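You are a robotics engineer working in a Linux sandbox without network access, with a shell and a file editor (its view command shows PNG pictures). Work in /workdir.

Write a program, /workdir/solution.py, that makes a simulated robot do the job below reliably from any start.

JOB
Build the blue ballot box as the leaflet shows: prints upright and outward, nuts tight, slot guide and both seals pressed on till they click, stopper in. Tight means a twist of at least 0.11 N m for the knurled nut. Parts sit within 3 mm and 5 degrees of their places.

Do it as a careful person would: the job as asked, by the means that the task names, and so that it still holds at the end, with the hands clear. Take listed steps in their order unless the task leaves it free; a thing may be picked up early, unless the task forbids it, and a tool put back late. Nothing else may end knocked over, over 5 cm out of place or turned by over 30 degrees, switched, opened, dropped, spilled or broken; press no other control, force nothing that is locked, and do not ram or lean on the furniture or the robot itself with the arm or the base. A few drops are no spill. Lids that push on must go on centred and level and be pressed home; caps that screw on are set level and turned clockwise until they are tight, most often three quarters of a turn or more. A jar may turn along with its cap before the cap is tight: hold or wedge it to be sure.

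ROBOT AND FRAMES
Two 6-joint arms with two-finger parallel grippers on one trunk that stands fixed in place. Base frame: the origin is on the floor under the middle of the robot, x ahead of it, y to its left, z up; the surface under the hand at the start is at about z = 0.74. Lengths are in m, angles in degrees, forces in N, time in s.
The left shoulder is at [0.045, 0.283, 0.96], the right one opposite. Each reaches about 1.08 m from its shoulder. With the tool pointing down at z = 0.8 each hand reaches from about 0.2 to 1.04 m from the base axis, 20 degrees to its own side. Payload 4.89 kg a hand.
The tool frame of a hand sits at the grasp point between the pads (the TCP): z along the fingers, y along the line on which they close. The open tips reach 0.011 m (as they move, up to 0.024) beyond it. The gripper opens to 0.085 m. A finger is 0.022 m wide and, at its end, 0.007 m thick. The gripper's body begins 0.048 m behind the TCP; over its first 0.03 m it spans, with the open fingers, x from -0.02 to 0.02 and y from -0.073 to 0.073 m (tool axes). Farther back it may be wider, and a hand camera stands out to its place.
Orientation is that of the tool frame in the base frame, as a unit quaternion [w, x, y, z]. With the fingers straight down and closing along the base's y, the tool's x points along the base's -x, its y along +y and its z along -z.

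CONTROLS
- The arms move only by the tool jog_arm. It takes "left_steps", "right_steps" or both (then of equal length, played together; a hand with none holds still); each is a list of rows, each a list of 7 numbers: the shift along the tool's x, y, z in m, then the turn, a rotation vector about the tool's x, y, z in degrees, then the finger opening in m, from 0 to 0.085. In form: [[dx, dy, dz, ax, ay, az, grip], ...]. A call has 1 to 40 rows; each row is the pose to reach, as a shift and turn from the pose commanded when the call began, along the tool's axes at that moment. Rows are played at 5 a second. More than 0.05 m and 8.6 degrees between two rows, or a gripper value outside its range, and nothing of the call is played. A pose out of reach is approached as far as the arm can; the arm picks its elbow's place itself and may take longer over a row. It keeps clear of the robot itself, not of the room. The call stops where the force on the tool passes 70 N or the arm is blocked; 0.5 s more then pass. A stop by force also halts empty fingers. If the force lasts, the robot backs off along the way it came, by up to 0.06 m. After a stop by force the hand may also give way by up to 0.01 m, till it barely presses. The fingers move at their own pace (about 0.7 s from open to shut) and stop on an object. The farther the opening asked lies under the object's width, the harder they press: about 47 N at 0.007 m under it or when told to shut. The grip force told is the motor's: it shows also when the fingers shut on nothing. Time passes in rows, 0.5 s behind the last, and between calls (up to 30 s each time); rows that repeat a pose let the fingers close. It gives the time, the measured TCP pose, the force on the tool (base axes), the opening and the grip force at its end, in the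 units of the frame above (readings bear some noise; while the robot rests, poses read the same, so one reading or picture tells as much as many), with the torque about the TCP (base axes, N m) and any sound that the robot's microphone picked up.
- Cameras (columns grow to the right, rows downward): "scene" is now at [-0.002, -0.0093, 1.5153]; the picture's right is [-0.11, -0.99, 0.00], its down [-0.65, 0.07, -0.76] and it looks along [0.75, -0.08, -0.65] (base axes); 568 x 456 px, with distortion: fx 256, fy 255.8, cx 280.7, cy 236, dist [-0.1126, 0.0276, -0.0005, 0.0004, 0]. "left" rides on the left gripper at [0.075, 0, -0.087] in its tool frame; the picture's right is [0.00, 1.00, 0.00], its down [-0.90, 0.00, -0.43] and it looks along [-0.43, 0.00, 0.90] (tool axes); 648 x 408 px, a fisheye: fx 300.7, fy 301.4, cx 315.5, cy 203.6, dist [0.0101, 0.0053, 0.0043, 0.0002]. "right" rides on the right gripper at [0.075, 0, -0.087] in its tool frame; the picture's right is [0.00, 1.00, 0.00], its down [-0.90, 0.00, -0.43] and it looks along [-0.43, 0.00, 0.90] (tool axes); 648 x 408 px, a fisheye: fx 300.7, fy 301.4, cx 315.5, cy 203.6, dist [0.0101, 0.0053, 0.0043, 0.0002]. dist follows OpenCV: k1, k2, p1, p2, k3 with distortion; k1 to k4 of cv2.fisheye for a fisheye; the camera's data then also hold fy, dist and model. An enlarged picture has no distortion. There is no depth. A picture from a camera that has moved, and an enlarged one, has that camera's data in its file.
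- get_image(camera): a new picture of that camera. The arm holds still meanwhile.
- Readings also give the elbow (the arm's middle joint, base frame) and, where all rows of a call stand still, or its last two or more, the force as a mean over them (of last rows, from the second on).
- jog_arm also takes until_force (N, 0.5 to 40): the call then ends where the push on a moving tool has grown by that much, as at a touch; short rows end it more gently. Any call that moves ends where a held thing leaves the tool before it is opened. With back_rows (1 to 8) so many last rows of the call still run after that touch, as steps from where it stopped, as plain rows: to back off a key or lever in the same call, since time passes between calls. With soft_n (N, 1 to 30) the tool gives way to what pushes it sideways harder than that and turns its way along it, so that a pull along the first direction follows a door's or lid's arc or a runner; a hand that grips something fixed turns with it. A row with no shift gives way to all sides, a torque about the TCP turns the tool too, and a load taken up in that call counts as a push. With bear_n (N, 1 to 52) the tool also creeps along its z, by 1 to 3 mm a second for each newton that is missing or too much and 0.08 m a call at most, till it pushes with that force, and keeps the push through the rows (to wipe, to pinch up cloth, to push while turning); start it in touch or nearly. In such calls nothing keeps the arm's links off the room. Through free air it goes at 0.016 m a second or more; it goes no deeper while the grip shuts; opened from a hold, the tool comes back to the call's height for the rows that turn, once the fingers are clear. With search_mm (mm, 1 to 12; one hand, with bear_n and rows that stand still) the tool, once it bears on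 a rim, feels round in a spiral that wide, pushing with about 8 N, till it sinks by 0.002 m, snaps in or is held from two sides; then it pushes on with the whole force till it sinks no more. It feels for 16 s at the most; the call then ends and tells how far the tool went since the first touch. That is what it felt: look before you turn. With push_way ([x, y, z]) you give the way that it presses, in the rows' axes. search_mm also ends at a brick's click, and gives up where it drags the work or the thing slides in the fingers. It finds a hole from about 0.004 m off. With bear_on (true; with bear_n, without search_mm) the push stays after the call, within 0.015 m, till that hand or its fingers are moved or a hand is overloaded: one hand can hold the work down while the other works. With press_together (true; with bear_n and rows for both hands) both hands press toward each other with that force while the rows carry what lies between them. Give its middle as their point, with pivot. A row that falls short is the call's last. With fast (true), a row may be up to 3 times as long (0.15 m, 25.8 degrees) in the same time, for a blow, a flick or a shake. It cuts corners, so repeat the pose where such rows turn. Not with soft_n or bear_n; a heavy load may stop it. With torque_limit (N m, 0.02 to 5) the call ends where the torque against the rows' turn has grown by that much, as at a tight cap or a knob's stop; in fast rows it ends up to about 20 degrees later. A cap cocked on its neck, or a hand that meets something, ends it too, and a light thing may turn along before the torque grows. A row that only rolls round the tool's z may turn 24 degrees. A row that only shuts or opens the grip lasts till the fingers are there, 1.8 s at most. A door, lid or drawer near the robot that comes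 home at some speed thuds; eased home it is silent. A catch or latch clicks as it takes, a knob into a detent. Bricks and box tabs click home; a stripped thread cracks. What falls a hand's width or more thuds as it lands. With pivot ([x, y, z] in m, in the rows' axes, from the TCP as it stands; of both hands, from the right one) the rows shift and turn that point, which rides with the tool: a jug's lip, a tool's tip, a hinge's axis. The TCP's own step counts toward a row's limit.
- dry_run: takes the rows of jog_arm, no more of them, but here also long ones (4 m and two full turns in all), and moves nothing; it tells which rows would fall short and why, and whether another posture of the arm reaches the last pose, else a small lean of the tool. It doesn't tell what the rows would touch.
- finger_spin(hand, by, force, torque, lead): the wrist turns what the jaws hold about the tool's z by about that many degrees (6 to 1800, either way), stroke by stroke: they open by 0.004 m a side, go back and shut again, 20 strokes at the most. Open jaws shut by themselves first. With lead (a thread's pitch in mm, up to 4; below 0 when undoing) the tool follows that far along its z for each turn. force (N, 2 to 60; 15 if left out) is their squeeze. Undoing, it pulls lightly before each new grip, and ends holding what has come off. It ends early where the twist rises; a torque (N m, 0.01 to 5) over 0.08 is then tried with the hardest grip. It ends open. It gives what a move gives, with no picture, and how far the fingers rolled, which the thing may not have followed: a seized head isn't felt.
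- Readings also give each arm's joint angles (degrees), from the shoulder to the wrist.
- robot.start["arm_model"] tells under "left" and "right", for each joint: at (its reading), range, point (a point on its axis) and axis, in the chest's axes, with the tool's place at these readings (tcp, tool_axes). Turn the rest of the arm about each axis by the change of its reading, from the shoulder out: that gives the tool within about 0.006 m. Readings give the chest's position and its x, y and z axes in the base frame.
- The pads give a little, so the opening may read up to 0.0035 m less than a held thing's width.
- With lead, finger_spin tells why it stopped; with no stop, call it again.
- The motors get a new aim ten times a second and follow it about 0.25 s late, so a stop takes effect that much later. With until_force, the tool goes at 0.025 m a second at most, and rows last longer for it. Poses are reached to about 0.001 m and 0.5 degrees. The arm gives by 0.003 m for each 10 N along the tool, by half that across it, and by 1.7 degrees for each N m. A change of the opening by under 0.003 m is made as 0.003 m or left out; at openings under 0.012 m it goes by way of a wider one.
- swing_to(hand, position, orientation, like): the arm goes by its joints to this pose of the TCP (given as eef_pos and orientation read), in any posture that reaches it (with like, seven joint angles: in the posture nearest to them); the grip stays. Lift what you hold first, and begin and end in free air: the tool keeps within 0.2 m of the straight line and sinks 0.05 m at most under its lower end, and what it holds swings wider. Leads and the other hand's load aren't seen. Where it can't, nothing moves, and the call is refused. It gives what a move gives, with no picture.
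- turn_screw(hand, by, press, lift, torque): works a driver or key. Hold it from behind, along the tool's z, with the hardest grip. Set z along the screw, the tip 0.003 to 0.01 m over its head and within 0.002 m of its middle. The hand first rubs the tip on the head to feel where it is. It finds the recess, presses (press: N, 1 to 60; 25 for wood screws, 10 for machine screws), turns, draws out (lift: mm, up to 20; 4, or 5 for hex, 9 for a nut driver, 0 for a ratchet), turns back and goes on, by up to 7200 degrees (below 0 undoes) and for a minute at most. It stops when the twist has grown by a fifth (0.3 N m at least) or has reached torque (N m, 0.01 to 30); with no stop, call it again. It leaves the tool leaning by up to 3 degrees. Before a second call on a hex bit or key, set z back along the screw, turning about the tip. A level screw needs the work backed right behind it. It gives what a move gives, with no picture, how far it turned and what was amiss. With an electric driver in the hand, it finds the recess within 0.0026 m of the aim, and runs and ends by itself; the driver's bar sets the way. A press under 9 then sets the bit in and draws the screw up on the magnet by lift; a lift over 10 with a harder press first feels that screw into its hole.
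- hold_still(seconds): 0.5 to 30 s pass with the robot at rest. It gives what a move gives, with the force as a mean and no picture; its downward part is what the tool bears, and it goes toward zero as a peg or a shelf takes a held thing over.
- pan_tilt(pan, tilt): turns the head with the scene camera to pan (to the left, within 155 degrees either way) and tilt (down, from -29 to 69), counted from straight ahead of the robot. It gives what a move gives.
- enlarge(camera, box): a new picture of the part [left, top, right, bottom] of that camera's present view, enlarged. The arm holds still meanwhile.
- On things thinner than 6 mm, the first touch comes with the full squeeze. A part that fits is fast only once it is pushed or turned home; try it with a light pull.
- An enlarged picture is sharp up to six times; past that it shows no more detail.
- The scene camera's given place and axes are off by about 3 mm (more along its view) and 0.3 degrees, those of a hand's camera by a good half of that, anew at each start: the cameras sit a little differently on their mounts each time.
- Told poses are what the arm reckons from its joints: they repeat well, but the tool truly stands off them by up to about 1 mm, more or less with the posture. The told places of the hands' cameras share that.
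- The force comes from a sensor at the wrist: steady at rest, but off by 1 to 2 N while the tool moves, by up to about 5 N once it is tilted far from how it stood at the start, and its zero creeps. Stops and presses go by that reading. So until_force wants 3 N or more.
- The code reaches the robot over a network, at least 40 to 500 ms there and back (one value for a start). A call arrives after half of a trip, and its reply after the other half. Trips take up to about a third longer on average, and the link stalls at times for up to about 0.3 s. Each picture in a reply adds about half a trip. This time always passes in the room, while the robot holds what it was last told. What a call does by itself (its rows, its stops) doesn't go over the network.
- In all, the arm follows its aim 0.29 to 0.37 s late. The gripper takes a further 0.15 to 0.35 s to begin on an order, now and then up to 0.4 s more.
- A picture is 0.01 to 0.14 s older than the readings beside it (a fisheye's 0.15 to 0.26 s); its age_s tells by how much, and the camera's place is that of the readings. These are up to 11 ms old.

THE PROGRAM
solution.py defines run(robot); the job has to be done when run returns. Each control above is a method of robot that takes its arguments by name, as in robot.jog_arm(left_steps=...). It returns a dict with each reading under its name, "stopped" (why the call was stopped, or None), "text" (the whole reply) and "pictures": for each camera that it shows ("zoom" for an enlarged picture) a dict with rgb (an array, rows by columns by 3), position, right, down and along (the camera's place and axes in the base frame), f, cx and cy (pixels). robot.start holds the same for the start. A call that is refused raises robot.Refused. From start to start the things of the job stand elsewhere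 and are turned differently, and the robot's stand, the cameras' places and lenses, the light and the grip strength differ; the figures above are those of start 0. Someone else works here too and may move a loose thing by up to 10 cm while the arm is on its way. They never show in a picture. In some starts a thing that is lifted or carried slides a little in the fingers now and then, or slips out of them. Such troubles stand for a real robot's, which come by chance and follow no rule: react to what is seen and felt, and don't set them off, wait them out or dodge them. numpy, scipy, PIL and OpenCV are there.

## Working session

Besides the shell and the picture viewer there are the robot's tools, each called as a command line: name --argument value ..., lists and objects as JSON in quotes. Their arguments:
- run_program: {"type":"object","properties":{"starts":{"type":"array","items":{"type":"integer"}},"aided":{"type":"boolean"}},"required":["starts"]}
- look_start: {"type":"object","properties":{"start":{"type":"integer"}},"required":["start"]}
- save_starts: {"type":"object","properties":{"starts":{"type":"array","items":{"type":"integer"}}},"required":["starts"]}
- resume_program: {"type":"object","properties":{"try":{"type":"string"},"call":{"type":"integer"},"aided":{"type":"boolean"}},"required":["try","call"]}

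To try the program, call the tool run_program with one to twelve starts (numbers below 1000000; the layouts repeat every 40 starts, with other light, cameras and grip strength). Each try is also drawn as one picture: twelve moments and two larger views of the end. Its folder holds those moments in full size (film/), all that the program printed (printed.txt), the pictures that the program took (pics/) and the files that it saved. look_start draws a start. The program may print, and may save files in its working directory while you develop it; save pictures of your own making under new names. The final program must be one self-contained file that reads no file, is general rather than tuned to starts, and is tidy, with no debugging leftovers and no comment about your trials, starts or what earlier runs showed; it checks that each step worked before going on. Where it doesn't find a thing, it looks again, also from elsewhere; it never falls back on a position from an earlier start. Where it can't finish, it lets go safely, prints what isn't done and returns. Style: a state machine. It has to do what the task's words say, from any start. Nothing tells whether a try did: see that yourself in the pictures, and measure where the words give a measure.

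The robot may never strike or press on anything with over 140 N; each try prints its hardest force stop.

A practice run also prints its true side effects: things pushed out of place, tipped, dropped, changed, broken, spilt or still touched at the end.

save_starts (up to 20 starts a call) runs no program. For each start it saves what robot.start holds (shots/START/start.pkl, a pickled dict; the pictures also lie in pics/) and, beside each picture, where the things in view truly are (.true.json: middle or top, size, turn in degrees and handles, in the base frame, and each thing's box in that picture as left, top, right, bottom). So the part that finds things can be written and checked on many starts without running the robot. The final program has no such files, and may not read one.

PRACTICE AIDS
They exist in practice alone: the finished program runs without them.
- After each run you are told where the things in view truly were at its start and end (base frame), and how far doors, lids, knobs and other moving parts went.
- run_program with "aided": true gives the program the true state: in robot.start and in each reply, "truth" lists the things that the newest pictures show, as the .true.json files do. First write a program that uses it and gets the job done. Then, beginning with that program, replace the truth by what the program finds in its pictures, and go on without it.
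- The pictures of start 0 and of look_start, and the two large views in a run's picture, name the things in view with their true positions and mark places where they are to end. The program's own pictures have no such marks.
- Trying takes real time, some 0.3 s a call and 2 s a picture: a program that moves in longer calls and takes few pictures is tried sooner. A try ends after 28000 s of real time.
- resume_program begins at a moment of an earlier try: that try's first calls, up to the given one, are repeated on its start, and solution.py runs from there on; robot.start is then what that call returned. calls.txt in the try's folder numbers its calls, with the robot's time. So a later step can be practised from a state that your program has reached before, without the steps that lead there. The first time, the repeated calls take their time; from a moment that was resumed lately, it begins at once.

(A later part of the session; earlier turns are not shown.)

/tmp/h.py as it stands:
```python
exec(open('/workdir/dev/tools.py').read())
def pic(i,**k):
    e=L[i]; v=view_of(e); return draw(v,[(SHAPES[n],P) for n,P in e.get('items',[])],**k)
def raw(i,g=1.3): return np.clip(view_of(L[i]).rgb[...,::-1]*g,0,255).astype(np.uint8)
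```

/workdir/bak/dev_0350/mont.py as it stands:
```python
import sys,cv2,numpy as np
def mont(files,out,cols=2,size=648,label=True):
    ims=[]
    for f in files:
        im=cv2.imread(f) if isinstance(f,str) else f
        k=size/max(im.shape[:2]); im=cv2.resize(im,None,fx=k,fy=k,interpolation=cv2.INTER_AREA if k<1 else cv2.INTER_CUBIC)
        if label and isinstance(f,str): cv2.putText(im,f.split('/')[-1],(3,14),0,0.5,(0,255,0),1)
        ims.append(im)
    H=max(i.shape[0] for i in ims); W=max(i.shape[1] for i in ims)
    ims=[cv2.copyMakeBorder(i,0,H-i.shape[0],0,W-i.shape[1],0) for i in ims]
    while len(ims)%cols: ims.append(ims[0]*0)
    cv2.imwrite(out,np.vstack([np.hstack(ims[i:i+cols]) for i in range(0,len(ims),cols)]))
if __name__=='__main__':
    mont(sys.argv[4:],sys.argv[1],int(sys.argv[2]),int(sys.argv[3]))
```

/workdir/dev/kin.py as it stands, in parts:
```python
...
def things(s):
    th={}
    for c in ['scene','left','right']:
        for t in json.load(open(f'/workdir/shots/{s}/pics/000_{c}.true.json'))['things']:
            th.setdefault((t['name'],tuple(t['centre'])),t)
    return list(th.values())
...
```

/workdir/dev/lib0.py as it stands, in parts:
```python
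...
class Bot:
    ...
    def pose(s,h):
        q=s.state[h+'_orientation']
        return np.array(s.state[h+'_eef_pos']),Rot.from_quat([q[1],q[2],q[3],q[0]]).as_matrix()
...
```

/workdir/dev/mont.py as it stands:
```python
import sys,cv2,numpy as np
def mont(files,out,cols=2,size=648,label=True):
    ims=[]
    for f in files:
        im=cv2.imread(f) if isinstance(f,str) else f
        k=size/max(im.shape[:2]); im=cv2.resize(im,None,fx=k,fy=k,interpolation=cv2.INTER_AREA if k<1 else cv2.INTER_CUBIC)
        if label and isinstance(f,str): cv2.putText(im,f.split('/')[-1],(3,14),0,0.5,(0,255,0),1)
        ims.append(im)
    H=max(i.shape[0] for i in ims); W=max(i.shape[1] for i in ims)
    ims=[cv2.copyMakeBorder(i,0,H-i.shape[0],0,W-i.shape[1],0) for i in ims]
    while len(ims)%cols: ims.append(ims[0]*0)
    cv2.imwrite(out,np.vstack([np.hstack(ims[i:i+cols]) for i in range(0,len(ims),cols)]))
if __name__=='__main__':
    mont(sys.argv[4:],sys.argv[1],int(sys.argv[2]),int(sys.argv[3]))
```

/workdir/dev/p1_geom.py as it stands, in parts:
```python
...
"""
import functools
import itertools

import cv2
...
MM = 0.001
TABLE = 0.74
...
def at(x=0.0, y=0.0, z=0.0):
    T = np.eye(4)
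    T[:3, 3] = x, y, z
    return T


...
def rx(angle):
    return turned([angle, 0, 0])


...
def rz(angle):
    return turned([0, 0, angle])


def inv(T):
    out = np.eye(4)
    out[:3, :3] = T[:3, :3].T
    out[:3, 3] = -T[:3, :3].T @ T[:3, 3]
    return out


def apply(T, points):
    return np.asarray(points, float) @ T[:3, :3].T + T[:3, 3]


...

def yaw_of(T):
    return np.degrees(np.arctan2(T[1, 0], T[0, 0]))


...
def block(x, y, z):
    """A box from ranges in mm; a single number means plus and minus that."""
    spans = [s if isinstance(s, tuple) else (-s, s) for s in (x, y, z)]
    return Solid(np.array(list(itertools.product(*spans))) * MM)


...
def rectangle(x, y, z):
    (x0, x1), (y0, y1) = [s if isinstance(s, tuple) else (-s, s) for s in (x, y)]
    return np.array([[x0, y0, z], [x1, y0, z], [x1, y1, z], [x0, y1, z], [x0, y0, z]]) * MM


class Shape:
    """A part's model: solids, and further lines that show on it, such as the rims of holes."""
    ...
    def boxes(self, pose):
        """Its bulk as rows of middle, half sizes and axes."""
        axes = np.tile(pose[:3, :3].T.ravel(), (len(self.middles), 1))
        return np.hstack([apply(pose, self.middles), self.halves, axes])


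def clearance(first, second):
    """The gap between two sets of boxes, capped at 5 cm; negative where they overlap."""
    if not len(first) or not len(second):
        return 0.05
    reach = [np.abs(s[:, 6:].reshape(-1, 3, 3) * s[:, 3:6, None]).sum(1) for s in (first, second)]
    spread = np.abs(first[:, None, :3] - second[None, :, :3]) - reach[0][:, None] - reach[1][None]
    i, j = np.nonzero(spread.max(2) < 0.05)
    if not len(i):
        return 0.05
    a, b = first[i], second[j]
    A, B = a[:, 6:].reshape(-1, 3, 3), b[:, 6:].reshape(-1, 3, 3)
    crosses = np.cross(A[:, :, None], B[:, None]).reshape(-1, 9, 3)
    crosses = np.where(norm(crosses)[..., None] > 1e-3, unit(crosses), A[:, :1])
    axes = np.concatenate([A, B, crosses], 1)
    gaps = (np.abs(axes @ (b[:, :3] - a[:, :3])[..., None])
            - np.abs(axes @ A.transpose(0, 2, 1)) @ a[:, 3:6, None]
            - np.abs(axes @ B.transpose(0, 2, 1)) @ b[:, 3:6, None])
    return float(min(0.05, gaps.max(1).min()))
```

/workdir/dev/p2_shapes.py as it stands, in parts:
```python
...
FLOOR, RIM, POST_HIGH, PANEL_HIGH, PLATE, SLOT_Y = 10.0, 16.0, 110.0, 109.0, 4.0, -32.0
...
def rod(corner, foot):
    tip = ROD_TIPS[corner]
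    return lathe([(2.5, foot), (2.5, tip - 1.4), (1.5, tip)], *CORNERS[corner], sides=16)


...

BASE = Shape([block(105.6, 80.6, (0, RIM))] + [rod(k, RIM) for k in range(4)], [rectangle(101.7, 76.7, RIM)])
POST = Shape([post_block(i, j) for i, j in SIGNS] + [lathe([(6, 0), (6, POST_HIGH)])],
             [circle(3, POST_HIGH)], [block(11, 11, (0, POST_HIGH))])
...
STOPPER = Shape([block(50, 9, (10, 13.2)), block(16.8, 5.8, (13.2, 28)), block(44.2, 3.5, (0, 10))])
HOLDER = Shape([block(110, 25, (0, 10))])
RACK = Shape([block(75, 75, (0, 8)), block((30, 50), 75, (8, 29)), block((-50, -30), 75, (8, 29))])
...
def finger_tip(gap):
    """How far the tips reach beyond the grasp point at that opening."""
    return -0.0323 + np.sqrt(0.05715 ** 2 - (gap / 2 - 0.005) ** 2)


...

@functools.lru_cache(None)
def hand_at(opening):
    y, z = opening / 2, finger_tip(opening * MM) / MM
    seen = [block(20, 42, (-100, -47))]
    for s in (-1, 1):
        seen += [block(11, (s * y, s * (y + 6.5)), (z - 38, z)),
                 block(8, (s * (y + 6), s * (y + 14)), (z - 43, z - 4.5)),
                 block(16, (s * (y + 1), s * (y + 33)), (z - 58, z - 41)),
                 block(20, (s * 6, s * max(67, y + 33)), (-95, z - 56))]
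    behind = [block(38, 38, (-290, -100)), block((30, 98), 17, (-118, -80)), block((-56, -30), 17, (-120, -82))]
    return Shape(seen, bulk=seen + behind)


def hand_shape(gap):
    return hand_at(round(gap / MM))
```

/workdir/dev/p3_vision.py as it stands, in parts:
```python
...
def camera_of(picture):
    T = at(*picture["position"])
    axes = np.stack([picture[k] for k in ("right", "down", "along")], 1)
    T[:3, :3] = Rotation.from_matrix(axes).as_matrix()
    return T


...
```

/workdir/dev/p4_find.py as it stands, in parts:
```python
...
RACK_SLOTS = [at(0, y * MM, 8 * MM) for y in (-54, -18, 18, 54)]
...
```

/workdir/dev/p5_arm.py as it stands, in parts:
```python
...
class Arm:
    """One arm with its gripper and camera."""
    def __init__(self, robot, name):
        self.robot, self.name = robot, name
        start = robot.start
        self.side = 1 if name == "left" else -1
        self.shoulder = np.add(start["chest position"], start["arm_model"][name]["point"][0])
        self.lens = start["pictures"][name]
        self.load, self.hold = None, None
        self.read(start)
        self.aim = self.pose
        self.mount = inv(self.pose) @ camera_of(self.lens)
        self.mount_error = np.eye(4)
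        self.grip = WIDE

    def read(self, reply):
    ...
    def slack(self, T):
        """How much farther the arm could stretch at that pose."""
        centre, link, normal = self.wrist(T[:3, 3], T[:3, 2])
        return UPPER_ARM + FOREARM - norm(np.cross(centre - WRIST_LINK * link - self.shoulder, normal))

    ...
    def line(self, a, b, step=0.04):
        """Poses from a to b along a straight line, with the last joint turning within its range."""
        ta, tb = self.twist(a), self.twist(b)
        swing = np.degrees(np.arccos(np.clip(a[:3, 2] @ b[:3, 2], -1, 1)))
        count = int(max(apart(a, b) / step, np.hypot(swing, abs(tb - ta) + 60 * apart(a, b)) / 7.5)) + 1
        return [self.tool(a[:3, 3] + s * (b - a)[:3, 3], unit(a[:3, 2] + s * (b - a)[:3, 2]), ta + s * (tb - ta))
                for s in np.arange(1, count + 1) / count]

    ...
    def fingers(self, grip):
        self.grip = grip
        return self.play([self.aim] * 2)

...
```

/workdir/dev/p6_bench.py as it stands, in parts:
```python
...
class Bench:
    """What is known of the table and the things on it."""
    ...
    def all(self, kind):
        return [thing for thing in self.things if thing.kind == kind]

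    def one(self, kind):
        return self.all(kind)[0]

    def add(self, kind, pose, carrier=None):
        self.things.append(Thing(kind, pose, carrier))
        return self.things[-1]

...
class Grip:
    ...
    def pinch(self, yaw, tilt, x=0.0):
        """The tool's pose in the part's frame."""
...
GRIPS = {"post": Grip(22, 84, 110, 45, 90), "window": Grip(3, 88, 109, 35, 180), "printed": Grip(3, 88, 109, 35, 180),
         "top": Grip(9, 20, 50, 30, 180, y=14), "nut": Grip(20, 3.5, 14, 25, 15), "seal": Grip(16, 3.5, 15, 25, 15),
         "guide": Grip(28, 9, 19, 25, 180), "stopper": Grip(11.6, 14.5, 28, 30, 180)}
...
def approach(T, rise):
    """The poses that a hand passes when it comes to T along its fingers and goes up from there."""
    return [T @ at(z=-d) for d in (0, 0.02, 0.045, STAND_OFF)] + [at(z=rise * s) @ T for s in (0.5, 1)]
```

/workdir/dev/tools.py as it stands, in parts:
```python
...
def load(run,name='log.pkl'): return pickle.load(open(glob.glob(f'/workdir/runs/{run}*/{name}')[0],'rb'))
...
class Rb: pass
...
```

resume_program --try "019_start36" --call 269

```text
start 36: the program ran to its end; ended at 824 s after 97 calls; force stops 0; side effects: none; picture: runs/020_start36/film.png
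truly, at the start (base frame, m): ballot box base middle [0.781, -0.109, 0.816], turned -90.0 degrees; corner post middle [0.74, 0.27, 0.805], turned -85.0 degrees; corner post middle [0.744, 0.215, 0.805], turned -85.0 degrees; corner post middle [0.748, 0.159, 0.805], turned -85.0 degrees; corner post middle [0.753, 0.103, 0.805], turned -85.0 degrees; window panel middle [0.836, 0.137, 0.803], turned -87.0 degrees; window panel middle [0.872, 0.138, 0.803], turned -87.0 degrees; printed panel middle [0.908, 0.14, 0.803], turned -87.0 degrees; printed panel middle [0.944, 0.142, 0.803], turned -87.0 degrees; ballot box top plate middle [0.887, -0.356, 0.76], turned -87.0 degrees; slot stopper middle [0.702, -0.618, 0.749], turned 97.0 degrees; slot guide middle [0.731, -0.386, 0.749], turned -94.0 degrees; knurled nut middle [0.65, -0.573, 0.747], turned 95.0 degrees; red seal middle [0.852, -0.541, 0.748], turned -75.0 degrees; knurled nut middle [0.909, -0.174, 0.747], turned 165.0 degrees; red seal middle [0.664, -0.506, 0.748], turned -19.0 degrees
truly, at the end (base frame, m): ballot box base middle [0.781, -0.108, 0.816], turned -90.0 degrees; corner post middle [0.846, -0.018, 0.805], turned 0.0 degrees; corner post middle [0.717, -0.199, 0.805], turned -89.0 degrees; corner post middle [0.716, -0.019, 0.805], turned -90.0 degrees; window panel middle [0.78, -0.018, 0.805], turned -180.0 degrees; printed panel middle [0.847, -0.108, 0.805], turned 91.0 degrees; printed panel middle [0.716, -0.109, 0.805], turned -90.0 degrees; ballot box top plate middle [0.782, -0.108, 0.88], turned 91.0 degrees; slot stopper middle [0.702, -0.618, 0.749], turned 97.0 degrees; slot guide middle [0.814, -0.107, 0.867], turned 91.0 degrees; red seal middle [0.852, -0.541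, 0.748], turned -75.0 degrees; knurled nut middle [0.909, -0.174, 0.747], turned 165.0 degrees; red seal middle [0.716, -0.019, 0.892], turned -5.0 degrees; knurled nut middle [0.716, -0.019, 0.871], turned -8.0 degrees; knurled nut middle [0.667, -0.199, 0.747], turned -55.0 degrees; panel rack middle [0.89, 0.139, 0.755], turned -87.0 degrees
27.5] 0.0158 []
    22 5.1 [-5.8 -3.  29. ] 0.0158 []
    23 4.1 [-5.3 -3.2 28.3] 0.0158 []
    24 2.4 [-5.  -2.6 27.6] 0.0155 []
    25 1.5 [-2.5 -1.2 27.7] 0.0155 []
    26 0.6 [-2.7 -1.  28.5] 0.0152 []
    27 -0.1 [-2.9 -0.9 29. ] 0.0152 []
    28 -0.4 [-3.8 -0.6 31.3] 0.0155 []
    29 -2.7 [-2.2 -1.1 30.1] 0.0155 []
    30 -2.8 [-3.  -1.7 32. ] 0.0155 []
    31 -3.1 [-3.4 -1.8 33.4] 0.0155 []
    32 -3.1 [-3.6 -2.  34.4] 0.0155 []
    33 -3.2 [-4.8 -2.2 37.5] 0.0155 []
    34 -3.3 [-5.3 -2.8 39.6] 0.0155 []
    35 -3.3 [-5.8 -2.9 41.5] 0.0155 []
    36 -3.4 [-6.5 -3.6 43.7] 0.0155 []
    37 -3.4 [-6.7 -3.3 45.1] 0.0155 []
  eased -2.4 [0.21 0.04 2.59]
 release [0.34 0.14 0.21] []
 see 3 seal 0.97 [-1.15 -0.2   8.07] [-0.19  0.82  0.  ]
0.0904 0.0646 0.1436 yaw 29.87 lean 0.19
== checkpoint seal call 322 wall 437 cpu 3 {'jog_arm': 182, 'enlarge': 4}
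plan guide 2.57 ((180, 0, 0),)
 see 4 guide 0.84 [ 0.34  0.14 -0.38] [ 0.02 -0.   -0.02]
 grip [-0.25 -0.4   0.07 -0.11  0.08 -0.03] 0.0281 [0.43 0.5  0.79] None
 see 5 top 0.88 [-0.03  0.41 -0.09] [-0.05 -0.12 -0.04]
 held 6 guide 0.92 [-0.29 -0.08 -0.32] [-0.03 -0.11 -0.02] gap 0.0281
  settle [0.2 0.2 0.1]
    1 7.5 [0.7 0.7 0.2] 0.0281 []
    2 6.8 [0.8 0.2 0.2] 0.0281 []
    3 5.6 [0.5 0.5 0.5] 0.0281 []
    4 4.3 [0.  0.1 0.3] 0.0281 []
    5 3.3 [0.1 0.7 0.1] 0.0281 []
    6 1.5 [0.1 0.8 0.9] 0.0281 []
    7 1.4 [0.3 0.8 2.6] 0.0281 []
    8 1.3 [-0.2  0.6  4.8] 0.0281 []
    9 1.2 [-0.4  0.6  7. ] 0.0281 []
    10 1.2 [-0.3  2.1  8.9] 0.0281 []
    11 1.2 [-1.1  0.4 10.5] 0.0281 []
    12 1.2 [-1.6  1.8 12.5] 0.0281 []
    13 1.2 [-2.1  0.2 16. ] 0.0281 []
    14 1.2 [ 0.5  1.1 17.2] 0.0281 []
    15 1.2 [-2.8  0.2 19.6] 0.0281 []
    16 1.1 [ 0.1  1.4 21.2] 0.0281 []
    17 1.1 [-2.7  1.4 22.9] 0.0281 []
    18 0.2 [-5.1  1.1 25.3] 0.0281 ['heard: snap']
    19 0.1 [-4.1  1.4 26.5] 0.0281 []
    20 0.1 [-4.4  1.1 28.5] 0.0281 []
    21 0.1 [-4.4  1.1 30.6] 0.0281 []
    22 0.1 [-5.   1.1 32.2] 0.0281 []
    23 0.1 [-5.3  0.7 35.5] 0.0281 []
    24 0.1 [-5.5  0.1 37.6] 0.0281 []
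    25 0.1 [-6.6  0.3 39.3] 0.0281 []
    26 0.1 [-6.5  0.4 41.3] 0.0281 []
    27 0.1 [-7.3  0.5 42.9] 0.0281 []
    28 -0.0 [-7.4  0.1 44.9] 0.0281 []
    29 -0.6 [-8.3 -0.2 47.1] 0.0281 []
  eased -0.6 [0.14 0.87 3.47]
 release [0.23 0.96 0.87] []
 see 7 guide 0.91 [-0.23 -0.3   0.22] [ 0.24 -0.04  0.  ]
0.0001 -0.0322 -0.0034 yaw 179.98 lean 0.57
== checkpoint guide call 366 wall 571 cpu 7 {'jog_arm': 307, 'enlarge': 9}
```

```bash
cd /workdir; head -32 runs/020_start36/printed.txt; cat > /tmp/a.py <<'E'
exec(open('/tmp/h.py').read())
L=load('020')
mont([pic(i) for i in (1,2,3,5,6,7)],'/workdir/tmp/m.png',3,480)
E
python3 /tmp/a.py; grep -B1 -A0 heard runs/0*/texts.txt | grep heard
```

```text
plan seal 1.94 ((255, 0, 0),)
 see 0 seal 0.96 [ 0.19 -0.09  0.49] [ 0.   -0.03  0.  ]
 grip [ 0.29 -0.15  0.19 -0.1   0.16 -0.03] 0.0158 [ 0.77 -0.38  0.55] None
 see 1 base 0.66 [-0.    0.35 -0.04] [ 0.01 -0.05 -0.04]
 held 2 seal 0.96 [ 0.11 -0.11 -0.45] [ 0.04 -0.11  0.03] gap 0.0158
  settle [ 0.1  0.2 -0.1]
    1 15.3 [ 0.9 -0.2  0.4] 0.0158 []
    2 14.5 [ 1.  -0.4  0.9] 0.0158 []
    3 12.8 [ 0.5 -0.1  0.2] 0.0158 []
    4 11.8 [ 0.6 -0.3  0.3] 0.0158 []
    5 10.7 [ 0.9 -0.4  0.2] 0.0158 []
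    6 9.9 [0.4 0.  0.4] 0.0158 []
    7 8.1 [ 0.6 -0.2  0.3] 0.0158 []
    8 7.1 [-0.2 -0.1  0.3] 0.0158 []
    9 6.4 [0.5 0.2 0.7] 0.0158 []
    10 6.3 [-0.1  0.4  4. ] 0.0158 []
    11 6.3 [-0.1  0.1  6.2] 0.0158 []
    12 6.2 [-0.7 -0.3  7.9] 0.0158 []
    13 6.2 [-1.1 -0.8  9.8] 0.0158 []
    14 6.2 [-1.5 -0.9 11.4] 0.0158 []
    15 6.1 [-2.2 -1.  13.5] 0.0158 []
    16 5.2 [-3.6 -1.7 15.5] 0.0158 ['heard: snap']
    17 5.1 [-3.3 -1.5 17.8] 0.0158 []
    18 5.2 [-3.6 -1.7 19.5] 0.0158 []
    19 5.2 [-4.1 -2.  21.8] 0.0158 []
    20 5.2 [-4.7 -2.3 23.3] 0.0158 []
    21 5.2 [-5.8 -2.8 27.5] 0.0158 []
    22 5.1 [-5.8 -3.  29. ] 0.0158 []
    23 4.1 [-5.3 -3.2 28.3] 0.0158 []
    24 2.4 [-5.  -2.6 27.6] 0.0155 []
    25 1.5 [-2.5 -1.2 27.7] 0.0155 []
    26 0.6 [-2.7 -1.  28.5] 0.0152 []
runs/020_start36/texts.txt:heard: snap
runs/020_start36/texts.txt:heard: pop
runs/020_start36/texts.txt:heard: snap
```

View /workdir/tmp/m.png

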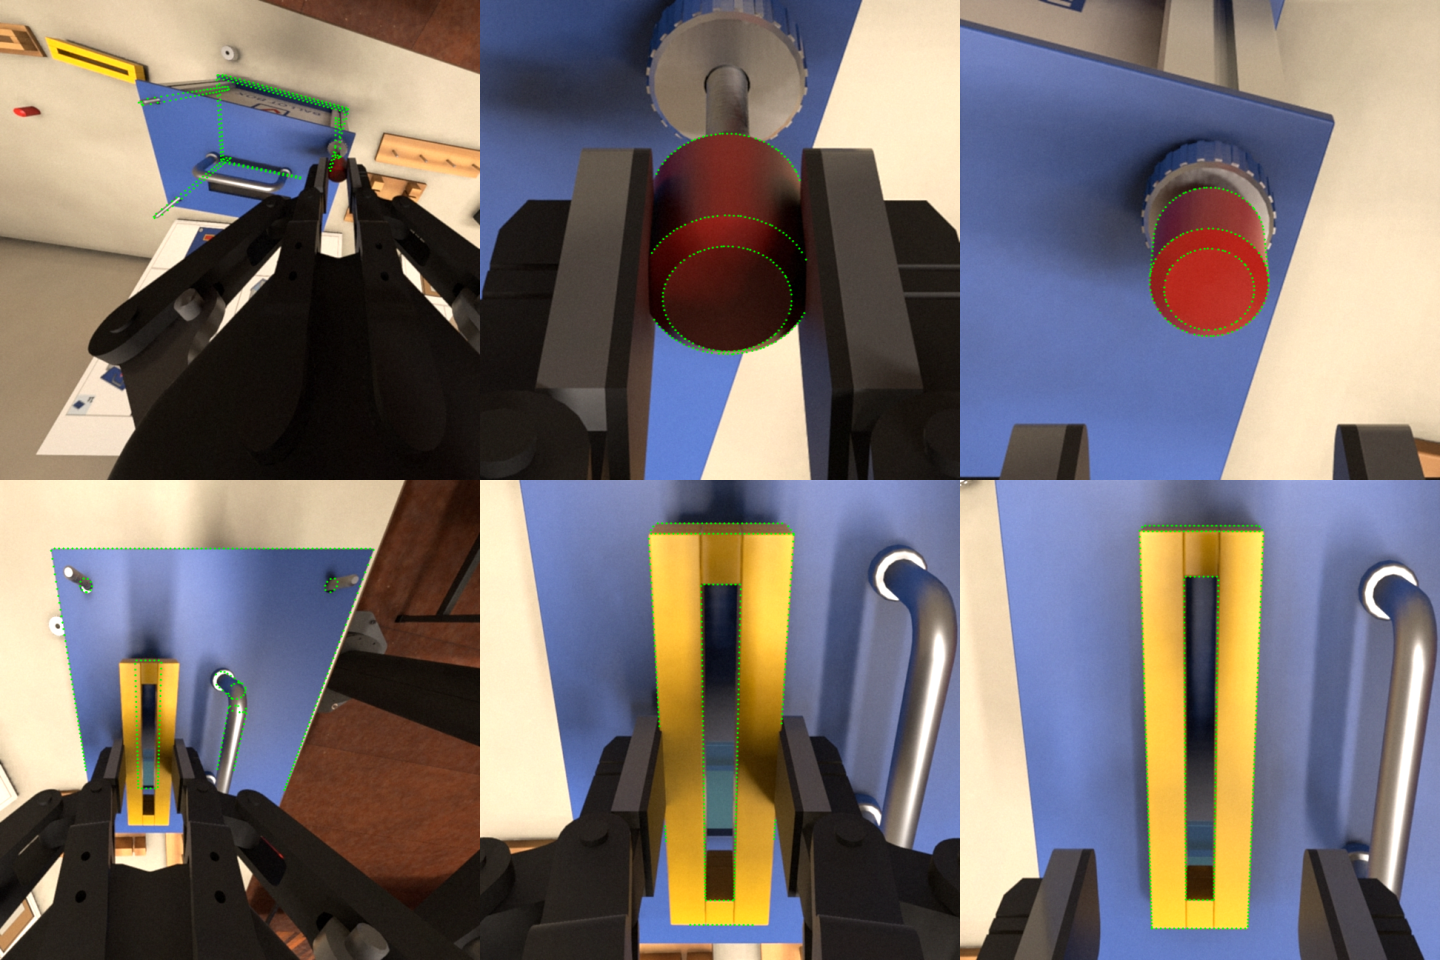

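```bash
cd /workdir; grep -E "^[0-9]+ (jog|enl)|right_(eef|contact|finger)|heard|stopped" runs/020_start36/texts.txt | awk '/^[0-9]+ /{printf "\n"}{printf "%s | ",$0}' | grep -B5 -A4 pop | cut -c1-260
```

```text
314 jog_arm {} | right_eef_pos: [0.7168, -0.0185, 0.9025] | right_contact_force: [-4.8, -2.2, 37.5] | right_finger_gap: 0.0155 | 
315 jog_arm {} | right_eef_pos: [0.7168, -0.0185, 0.9024] | right_contact_force: [-5.3, -2.8, 39.6] | right_finger_gap: 0.0155 | 
316 jog_arm {} | right_eef_pos: [0.7168, -0.0185, 0.9024] | right_contact_force: [-5.8, -2.9, 41.5] | right_finger_gap: 0.0155 | 
317 jog_arm {} | right_eef_pos: [0.7168, -0.0185, 0.9023] | right_contact_force: [-6.5, -3.6, 43.7] | right_finger_gap: 0.0155 | 
318 jog_arm {} | right_eef_pos: [0.7168, -0.0185, 0.9023] | right_contact_force: [-6.7, -3.3, 45.1] | right_finger_gap: 0.0155 | 
319 jog_arm {} | right_eef_pos: [0.717, -0.0184, 0.9033] | right_contact_force: [-0.3, 0.0, 1.5] | right_finger_gap: 0.0152 | heard: pop | 
320 jog_arm {} | right_eef_pos: [0.717, -0.0184, 0.9033] | right_contact_force: [0.4, -0.1, 0.0] | right_finger_gap: 0.0241 | 
321 jog_arm {} | right_eef_pos: [0.7161, -0.0183, 0.9725] | right_contact_force: [0.3, 0.0, -0.2] | right_finger_gap: 0.0241 | 
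322 enlarge {'camera': 'right', 'box': [261, 135, 369, 243]} | 
323 jog_arm {} | right_eef_pos: [0.7309, -0.3865, 0.8434] | right_contact_force: [0.4, 0.7, 0.8] | right_finger_gap: 0.0419 | 
```

```bash
cd /workdir
cat > dev/layouts.py <<'E'
exec(open('/workdir/dev/tools.py').read())
KINDS={'ballot box base':'base','ballot box top plate':'top','corner post':'post','knurled nut':'nut','printed panel':'printed','red seal':'seal','slot guide':'guide','slot stopper':'stopper','window panel':'window'}
def start_of(s): return pickle.load(open(f'/workdir/shots/{s%40}/start.pkl','rb'))
def bench_of(s):
    b=Bench(); b.edge=0.58; T=things(s)
    for t in sorted(T,key=lambda t:t['centre'][0]):
        k=KINDS[t['name']]; P=at(t['centre'][0],t['centre'][1],t['foot_top_z'][0])@rz(t['yaw'])
        if k=='stopper' and t['tilt']>45: P=at(*t['centre'][:2],TABLE+0.009)@rz(t['yaw'])@rx(90)@at(z=-0.014)
        if k=='stopper' and 0.745<t['foot_top_z'][0]: b.add(k,P,b.add('stand',at(z=-0.007)@P))
        else: b.add(k,P)
    pans=b.all('window')+b.all('printed'); c=np.mean([p.pose[:3,3] for p in pans],0)
    rack=b.add('rack',at(c[0],c[1],TABLE)@rz(yaw_of(pans[0].pose)))
    for p,sl in zip(pans,RACK_SLOTS): p.carrier=rack; p.pose=rack.pose@sl
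    f=np.array([p.pose[:3,3] for p in b.all('post')]); w=np.linalg.svd(f-f.mean(0))[2][0]
    h=b.add('holder',at(*f.mean(0)[:2],TABLE)@rz(np.degrees(np.arctan2(w[1],w[0]))))
    for p in b.all('post'): p.carrier=h
    return b
E
cat > /tmp/a.py <<'E'
exec(open('/workdir/dev/layouts.py').read())
for s in range(40):
    Rb.start=start_of(s); L=Arm(Rb,'left'); R=Arm(Rb,'right'); b=bench_of(s); t=b.all('printed')[1]; g=GRIPS['printed']
    row=[int(1000*min(L.slack(T) for T in approach(t.pose@g.pinch(0,tilt,0.014-0.083),0.035))) for tilt in (30,40,50,60,70)]
    tp=b.one('top'); g=GRIPS['top']
    top=max((int(1000*min(R.slack(T) for T in approach(tp.pose@g.pinch(y,tilt,x),0.03))),tilt) for y in (0,180) for tilt in (0,15,30,40) for x in (-0.02,0,0.02))
    print(s,row,'top',top,{k:len(b.all(k)) for k in ('nut','seal','guide','stopper','post') if len(b.all(k))!={'nut':4,'seal':2,'post':4}.get(k,1)}, np.round(L.shoulder,3))
E
python3 /tmp/a.py
```

```text
0 [23, 33, 40, 45, 43] top (19, 30) {'nut': 2} [0.06 0.42 0.96]
1 [0, 9, 16, 20, 17] top (32, 40) {'nut': 2} [0.06 0.42 0.96]
2 [16, 26, 34, 39, 39] top (-83, 15) {'nut': 2} [0.06 0.42 0.96]
3 [57, 66, 72, 73, 69] top (83, 0) {'nut': 2} [0.06 0.42 0.96]
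4 [-7, -18, -31, -46, -64] top (65, 40) {'nut': 2} [0.06 0.42 0.96]
5 [127, 151, 168, 173, 158] top (72, 40) {'nut': 2} [0.06 0.42 0.96]
6 [112, 133, 149, 157, 148] top (198, 40) {'nut': 2} [0.06 0.42 0.96]
7 [107, 122, 135, 143, 145] top (185, 40) {'nut': 2} [0.06 0.42 0.96]
8 [38, 48, 54, 56, 52] top (35, 30) {'nut': 2} [0.06 0.42 0.96]
9 [77, 84, 87, 87, 80] top (61, 40) {'nut': 2} [0.06 0.42 0.96]
10 [-10, -7, -8, -12, -23] top (126, 40) {'nut': 2} [0.06 0.42 0.96]
11 [-71, -81, -93, -108, -125] top (88, 40) {'nut': 2} [0.06 0.42 0.96]
12 [162, 186, 204, 210, 195] top (55, 40) {'nut': 2} [0.06 0.42 0.96]
13 [50, 70, 85, 92, 81] top (27, 30) {'nut': 2} [0.06 0.42 0.96]
14 [160, 185, 203, 208, 191] top (85, 30) {'nut': 2} [0.06 0.42 0.96]
15 [40, 50, 56, 58, 55] top (83, 15) {'nut': 2} [0.06 0.42 0.96]
16 [137, 161, 178, 184, 169] top (66, 40) {'nut': 2} [0.06 0.42 0.96]
17 [57, 67, 74, 77, 74] top (62, 15) {'nut': 2} [0.06 0.42 0.96]
18 [57, 66, 72, 74, 70] top (25, 30) {'nut': 2} [0.06 0.42 0.96]
19 [140, 162, 179, 187, 175] top (103, 15) {'nut': 2} [0.06 0.42 0.96]
20 [14, 22, 27, 28, 23] top (82, 40) {'nut': 2} [0.06 0.42 0.96]
21 [62, 72, 80, 85, 84] top (110, 40) {'nut': 2} [0.06 0.42 0.96]
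22 [80, 91, 99, 104, 103] top (54, 30) {'nut': 2} [0.06 0.42 0.96]
23 [57, 68, 78, 84, 87] top (141, 40) {'nut': 2} [0.06 0.42 0.96]
24 [47, 58, 66, 72, 74] top (94, 15) {'nut': 2} [0.06 0.42 0.96]
25 [93, 117, 134, 139, 122] top (156, 40) {'nut': 2} [0.06 0.42 0.96]
26 [32, 44, 54, 61, 64] top (-5, 15) {'nut': 2} [0.06 0.42 0.96]
27 [-47, -59, -72, -88, -106] top (122, 40) {'nut': 2} [0.06 0.42 0.96]
28 [143, 169, 187, 191, 174] top (145, 40) {'nut': 2} [0.06 0.42 0.96]
29 [-57, -72, -88, -106, -125] top (71, 30) {'nut': 2} [0.06 0.42 0.96]
30 [34, 36, 34, 29, 18] top (49, 15) {'nut': 2} [0.06 0.42 0.96]
31 [96, 116, 132, 140, 131] top (86, 40) {'nut': 2} [0.06 0.42 0.96]
32 [4, 17, 26, 33, 35] top (14, 40) {'nut': 2} [0.06 0.42 0.96]
33 [-22, -13, -7, -4, -6] top (6, 40) {'nut': 2} [0.06 0.42 0.96]
34 [104, 124, 139, 148, 140] top (122, 40) {'nut': 2} [0.06 0.42 0.96]
35 [20, 18, 13, 4, -9] top (127, 15) {'nut': 2} [0.06 0.42 0.96]
36 [34, 43, 48, 50, 46] top (71, 15) {'nut': 2} [0.06 0.42 0.96]
37 [1, 0, -6, -15, -28] top (88, 40) {'nut': 2} [0.06 0.42 0.96]
38 [167, 190, 207, 214, 201] top (70, 30) {'nut': 2} [0.06 0.42 0.96]
39 [-44, -59, -76, -94, -113] top (128, 30) {'nut': 2} [0.06 0.42 0.96]
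```

```bash
cd /workdir; cat > /tmp/a.py <<'E'
exec(open('/workdir/dev/layouts.py').read())
ims=[]
for s in (0,2,11,13,17,27,29,33):
    p=start_of(s)['pictures']['scene']; C=camera_of(p)
    X,Y=np.meshgrid(np.arange(1.3,0.5,-0.0025),np.arange(0.75,-0.85,-0.0025),indexing='ij')
    P=np.stack([X,Y,0*X+TABLE],-1).reshape(-1,3); l=apply(inv(C),P)
    uv=cv2.projectPoints(l,np.zeros(3),np.zeros(3),np.array([[p['f'],0,p['cx']],[0,p['fy'],p['cy']],[0,0,1]]),np.array(p['dist']))[0].reshape(*X.shape,2).astype(np.float32)
    im=np.clip(cv2.remap(p['rgb'],uv[...,0],uv[...,1],cv2.INTER_CUBIC)[...,::-1]*1.4,0,255).astype(np.uint8).copy()
    for x in (1.0,1.1): cv2.line(im,(0,int((1.3-x)/0.0025)),(640,int((1.3-x)/0.0025)),(0,255,0),1)
    for y in (0.4,0.3,0,-0.4): cv2.line(im,(int((0.75-y)/0.0025),0),(int((0.75-y)/0.0025),320),(0,255,255),1)
    cv2.putText(im,str(s),(5,20),0,0.7,(255,255,255),2); ims.append(im)
mont(ims,'/workdir/tmp/m.png',2,640)
E
python3 /tmp/a.py
```

```text
(no output)
```

View /workdir/tmp/m.png

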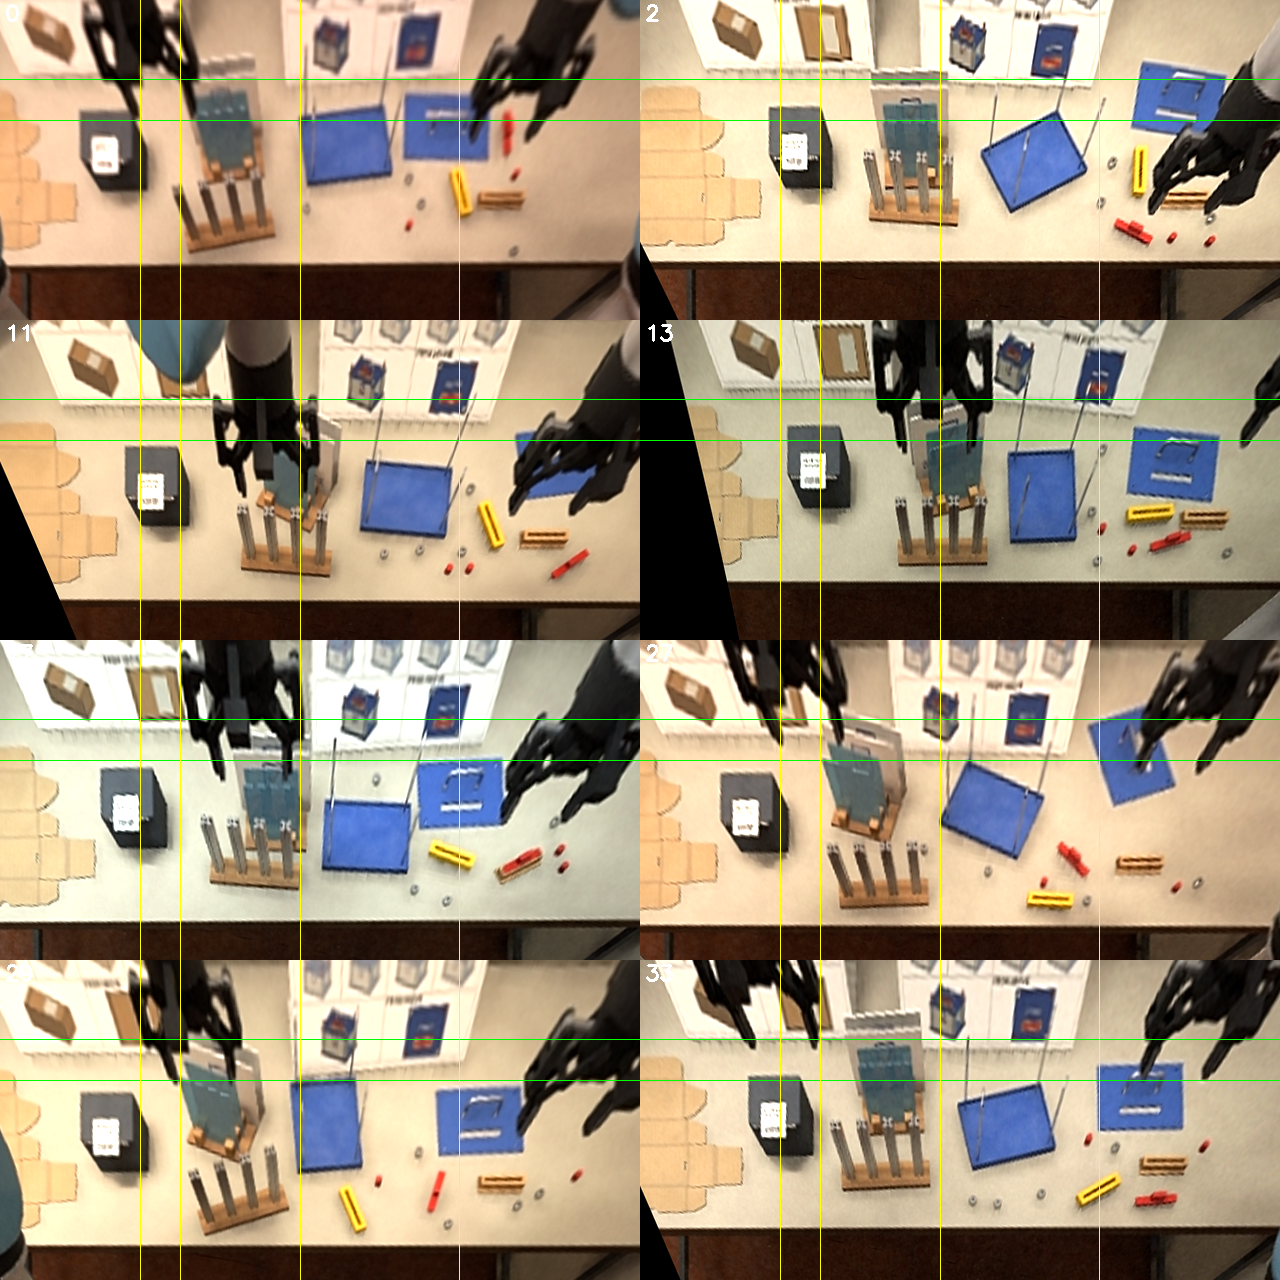

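```bash
cd /workdir; cp -r dev bak/dev_0540; python3 - <<'E'
import re
s=open('dev/p1_geom.py').read()
s=s.replace("import functools\nimport itertools\n","import collections\nimport enum\nimport functools\nimport itertools\n")
s=s.replace('''def yaw_of(T):''','''def site(x=0.0, y=0.0, z=0.0, turn=0.0):
    """A pose from a place in mm and a turn about z."""
    return at(x * MM, y * MM, z * MM) @ rz(turn)


def yaw_of(T):''')
s=s.replace('''def clearance(first, second):''','''def extents(boxes):
    """How far boxes reach from their middles along the base frame's axes."""
    return np.abs(boxes[:, 6:].reshape(-1, 3, 3) * boxes[:, 3:6, None]).sum(1)


def clearance(first, second):''')
s=s.replace('''    reach = [np.abs(s[:, 6:].reshape(-1, 3, 3) * s[:, 3:6, None]).sum(1) for s in (first, second)]
    spread = np.abs(first[:, None, :3] - second[None, :, :3]) - reach[0][:, None] - reach[1][None]
''','''    spread = np.abs(first[:, None, :3] - second[None, :, :3]) - extents(first)[:, None] - extents(second)[None]
''')
s=s.rstrip('\n')+'\n'
open('dev/p1_geom.py','w').write(s)

s=open('dev/p2_shapes.py').read()
s='\n\n'+s.lstrip('\n')
s=s.replace('''BASE = Shape([block(105.6, 80.6, (0, RIM))] + [rod(k, RIM) for k in range(4)], [rectangle(101.7, 76.7, RIM)])
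''','''RODS = [rod(k, RIM) for k in range(4)]
WALLS = [wall for s in (-1, 1) for wall in (block((101.7 * s, 105.6 * s), 80.6, (0, RIM)),
                                            block(105.6, (76.7 * s, 80.6 * s), (0, RIM)))]
BASE = Shape([block(105.6, 80.6, (0, RIM))] + RODS, [rectangle(101.7, 76.7, RIM)],
             [block(105.6, 80.6, (0, FLOOR))] + WALLS + RODS)
FINISHED = Shape([block(105.6, 80.6, (0, 162))])
''')
s=s.replace("HOLDER = Shape([block(110, 25, (0, 10))])","HOLDER = Shape([block(110, 25, (0, 10))], bulk=[block(110, 25, (0, 10)), block(87, 3, (10, 42))])")
a=s.index("@functools.lru_cache(None)")
s=s[:a]+'''@functools.lru_cache(None)
def hand_at(opening):
    """The hand's shape; the first four of its boxes are the fingers."""
    y, z = opening / 2, finger_tip(opening * MM) / MM
    seen = [block(11, (s * y, s * (y + 6.5)), (z - 38, z)) for s in (-1, 1)]
    seen += [block(8, (s * (y + 6), s * (y + 14)), (z - 43, z - 4.5)) for s in (-1, 1)]
    seen += [block(16, (s * (y + 1), s * (y + 33)), (z - 58, z - 41)) for s in (-1, 1)]
    seen += [block(20, max(67, y + 33), (-95, z - 56)), block(20, 42, (-100, -47))]
    behind = [block(38, 38, (-290, -100)), block((30, 98), 17, (-118, -80)), block((-56, -30), 17, (-120, -82))]
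    return Shape(seen, bulk=seen + behind)


def hand_shape(gap):
    return hand_at(round(gap / MM))
'''
print(s[-900:])
E
python3 - <<'E'
exec(open('/workdir/dev/tools.py').read())
for g in (3,9,22,85): print(g, finger_tip(g*MM)/MM)
E
```

```text
 - 1.15), (11.3, y + 5.5, z - 1.15)], [(11.3, y + 6.4, z - 4), (11.3, y + 6.4, z - 11)]]
    return [np.array(line) * [MM, s * MM, MM] for line in ends for s in (-1, 1)]


@functools.lru_cache(None)
def hand_at(opening):
    """The hand's shape; the first four of its boxes are the fingers."""
    y, z = opening / 2, finger_tip(opening * MM) / MM
    seen = [block(11, (s * y, s * (y + 6.5)), (z - 38, z)) for s in (-1, 1)]
    seen += [block(8, (s * (y + 6), s * (y + 14)), (z - 43, z - 4.5)) for s in (-1, 1)]
    seen += [block(16, (s * (y + 1), s * (y + 33)), (z - 58, z - 41)) for s in (-1, 1)]
    seen += [block(20, max(67, y + 33), (-95, z - 56)), block(20, 42, (-100, -47))]
    behind = [block(38, 38, (-290, -100)), block((30, 98), 17, (-118, -80)), block((-56, -30), 17, (-120, -82))]
    return Shape(seen, bulk=seen + behind)


def hand_shape(gap):
    return hand_at(round(gap / MM))

3 24.74272521540323
9 24.847812731547297
22 24.534166660557272
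85 10.826239112633036
```

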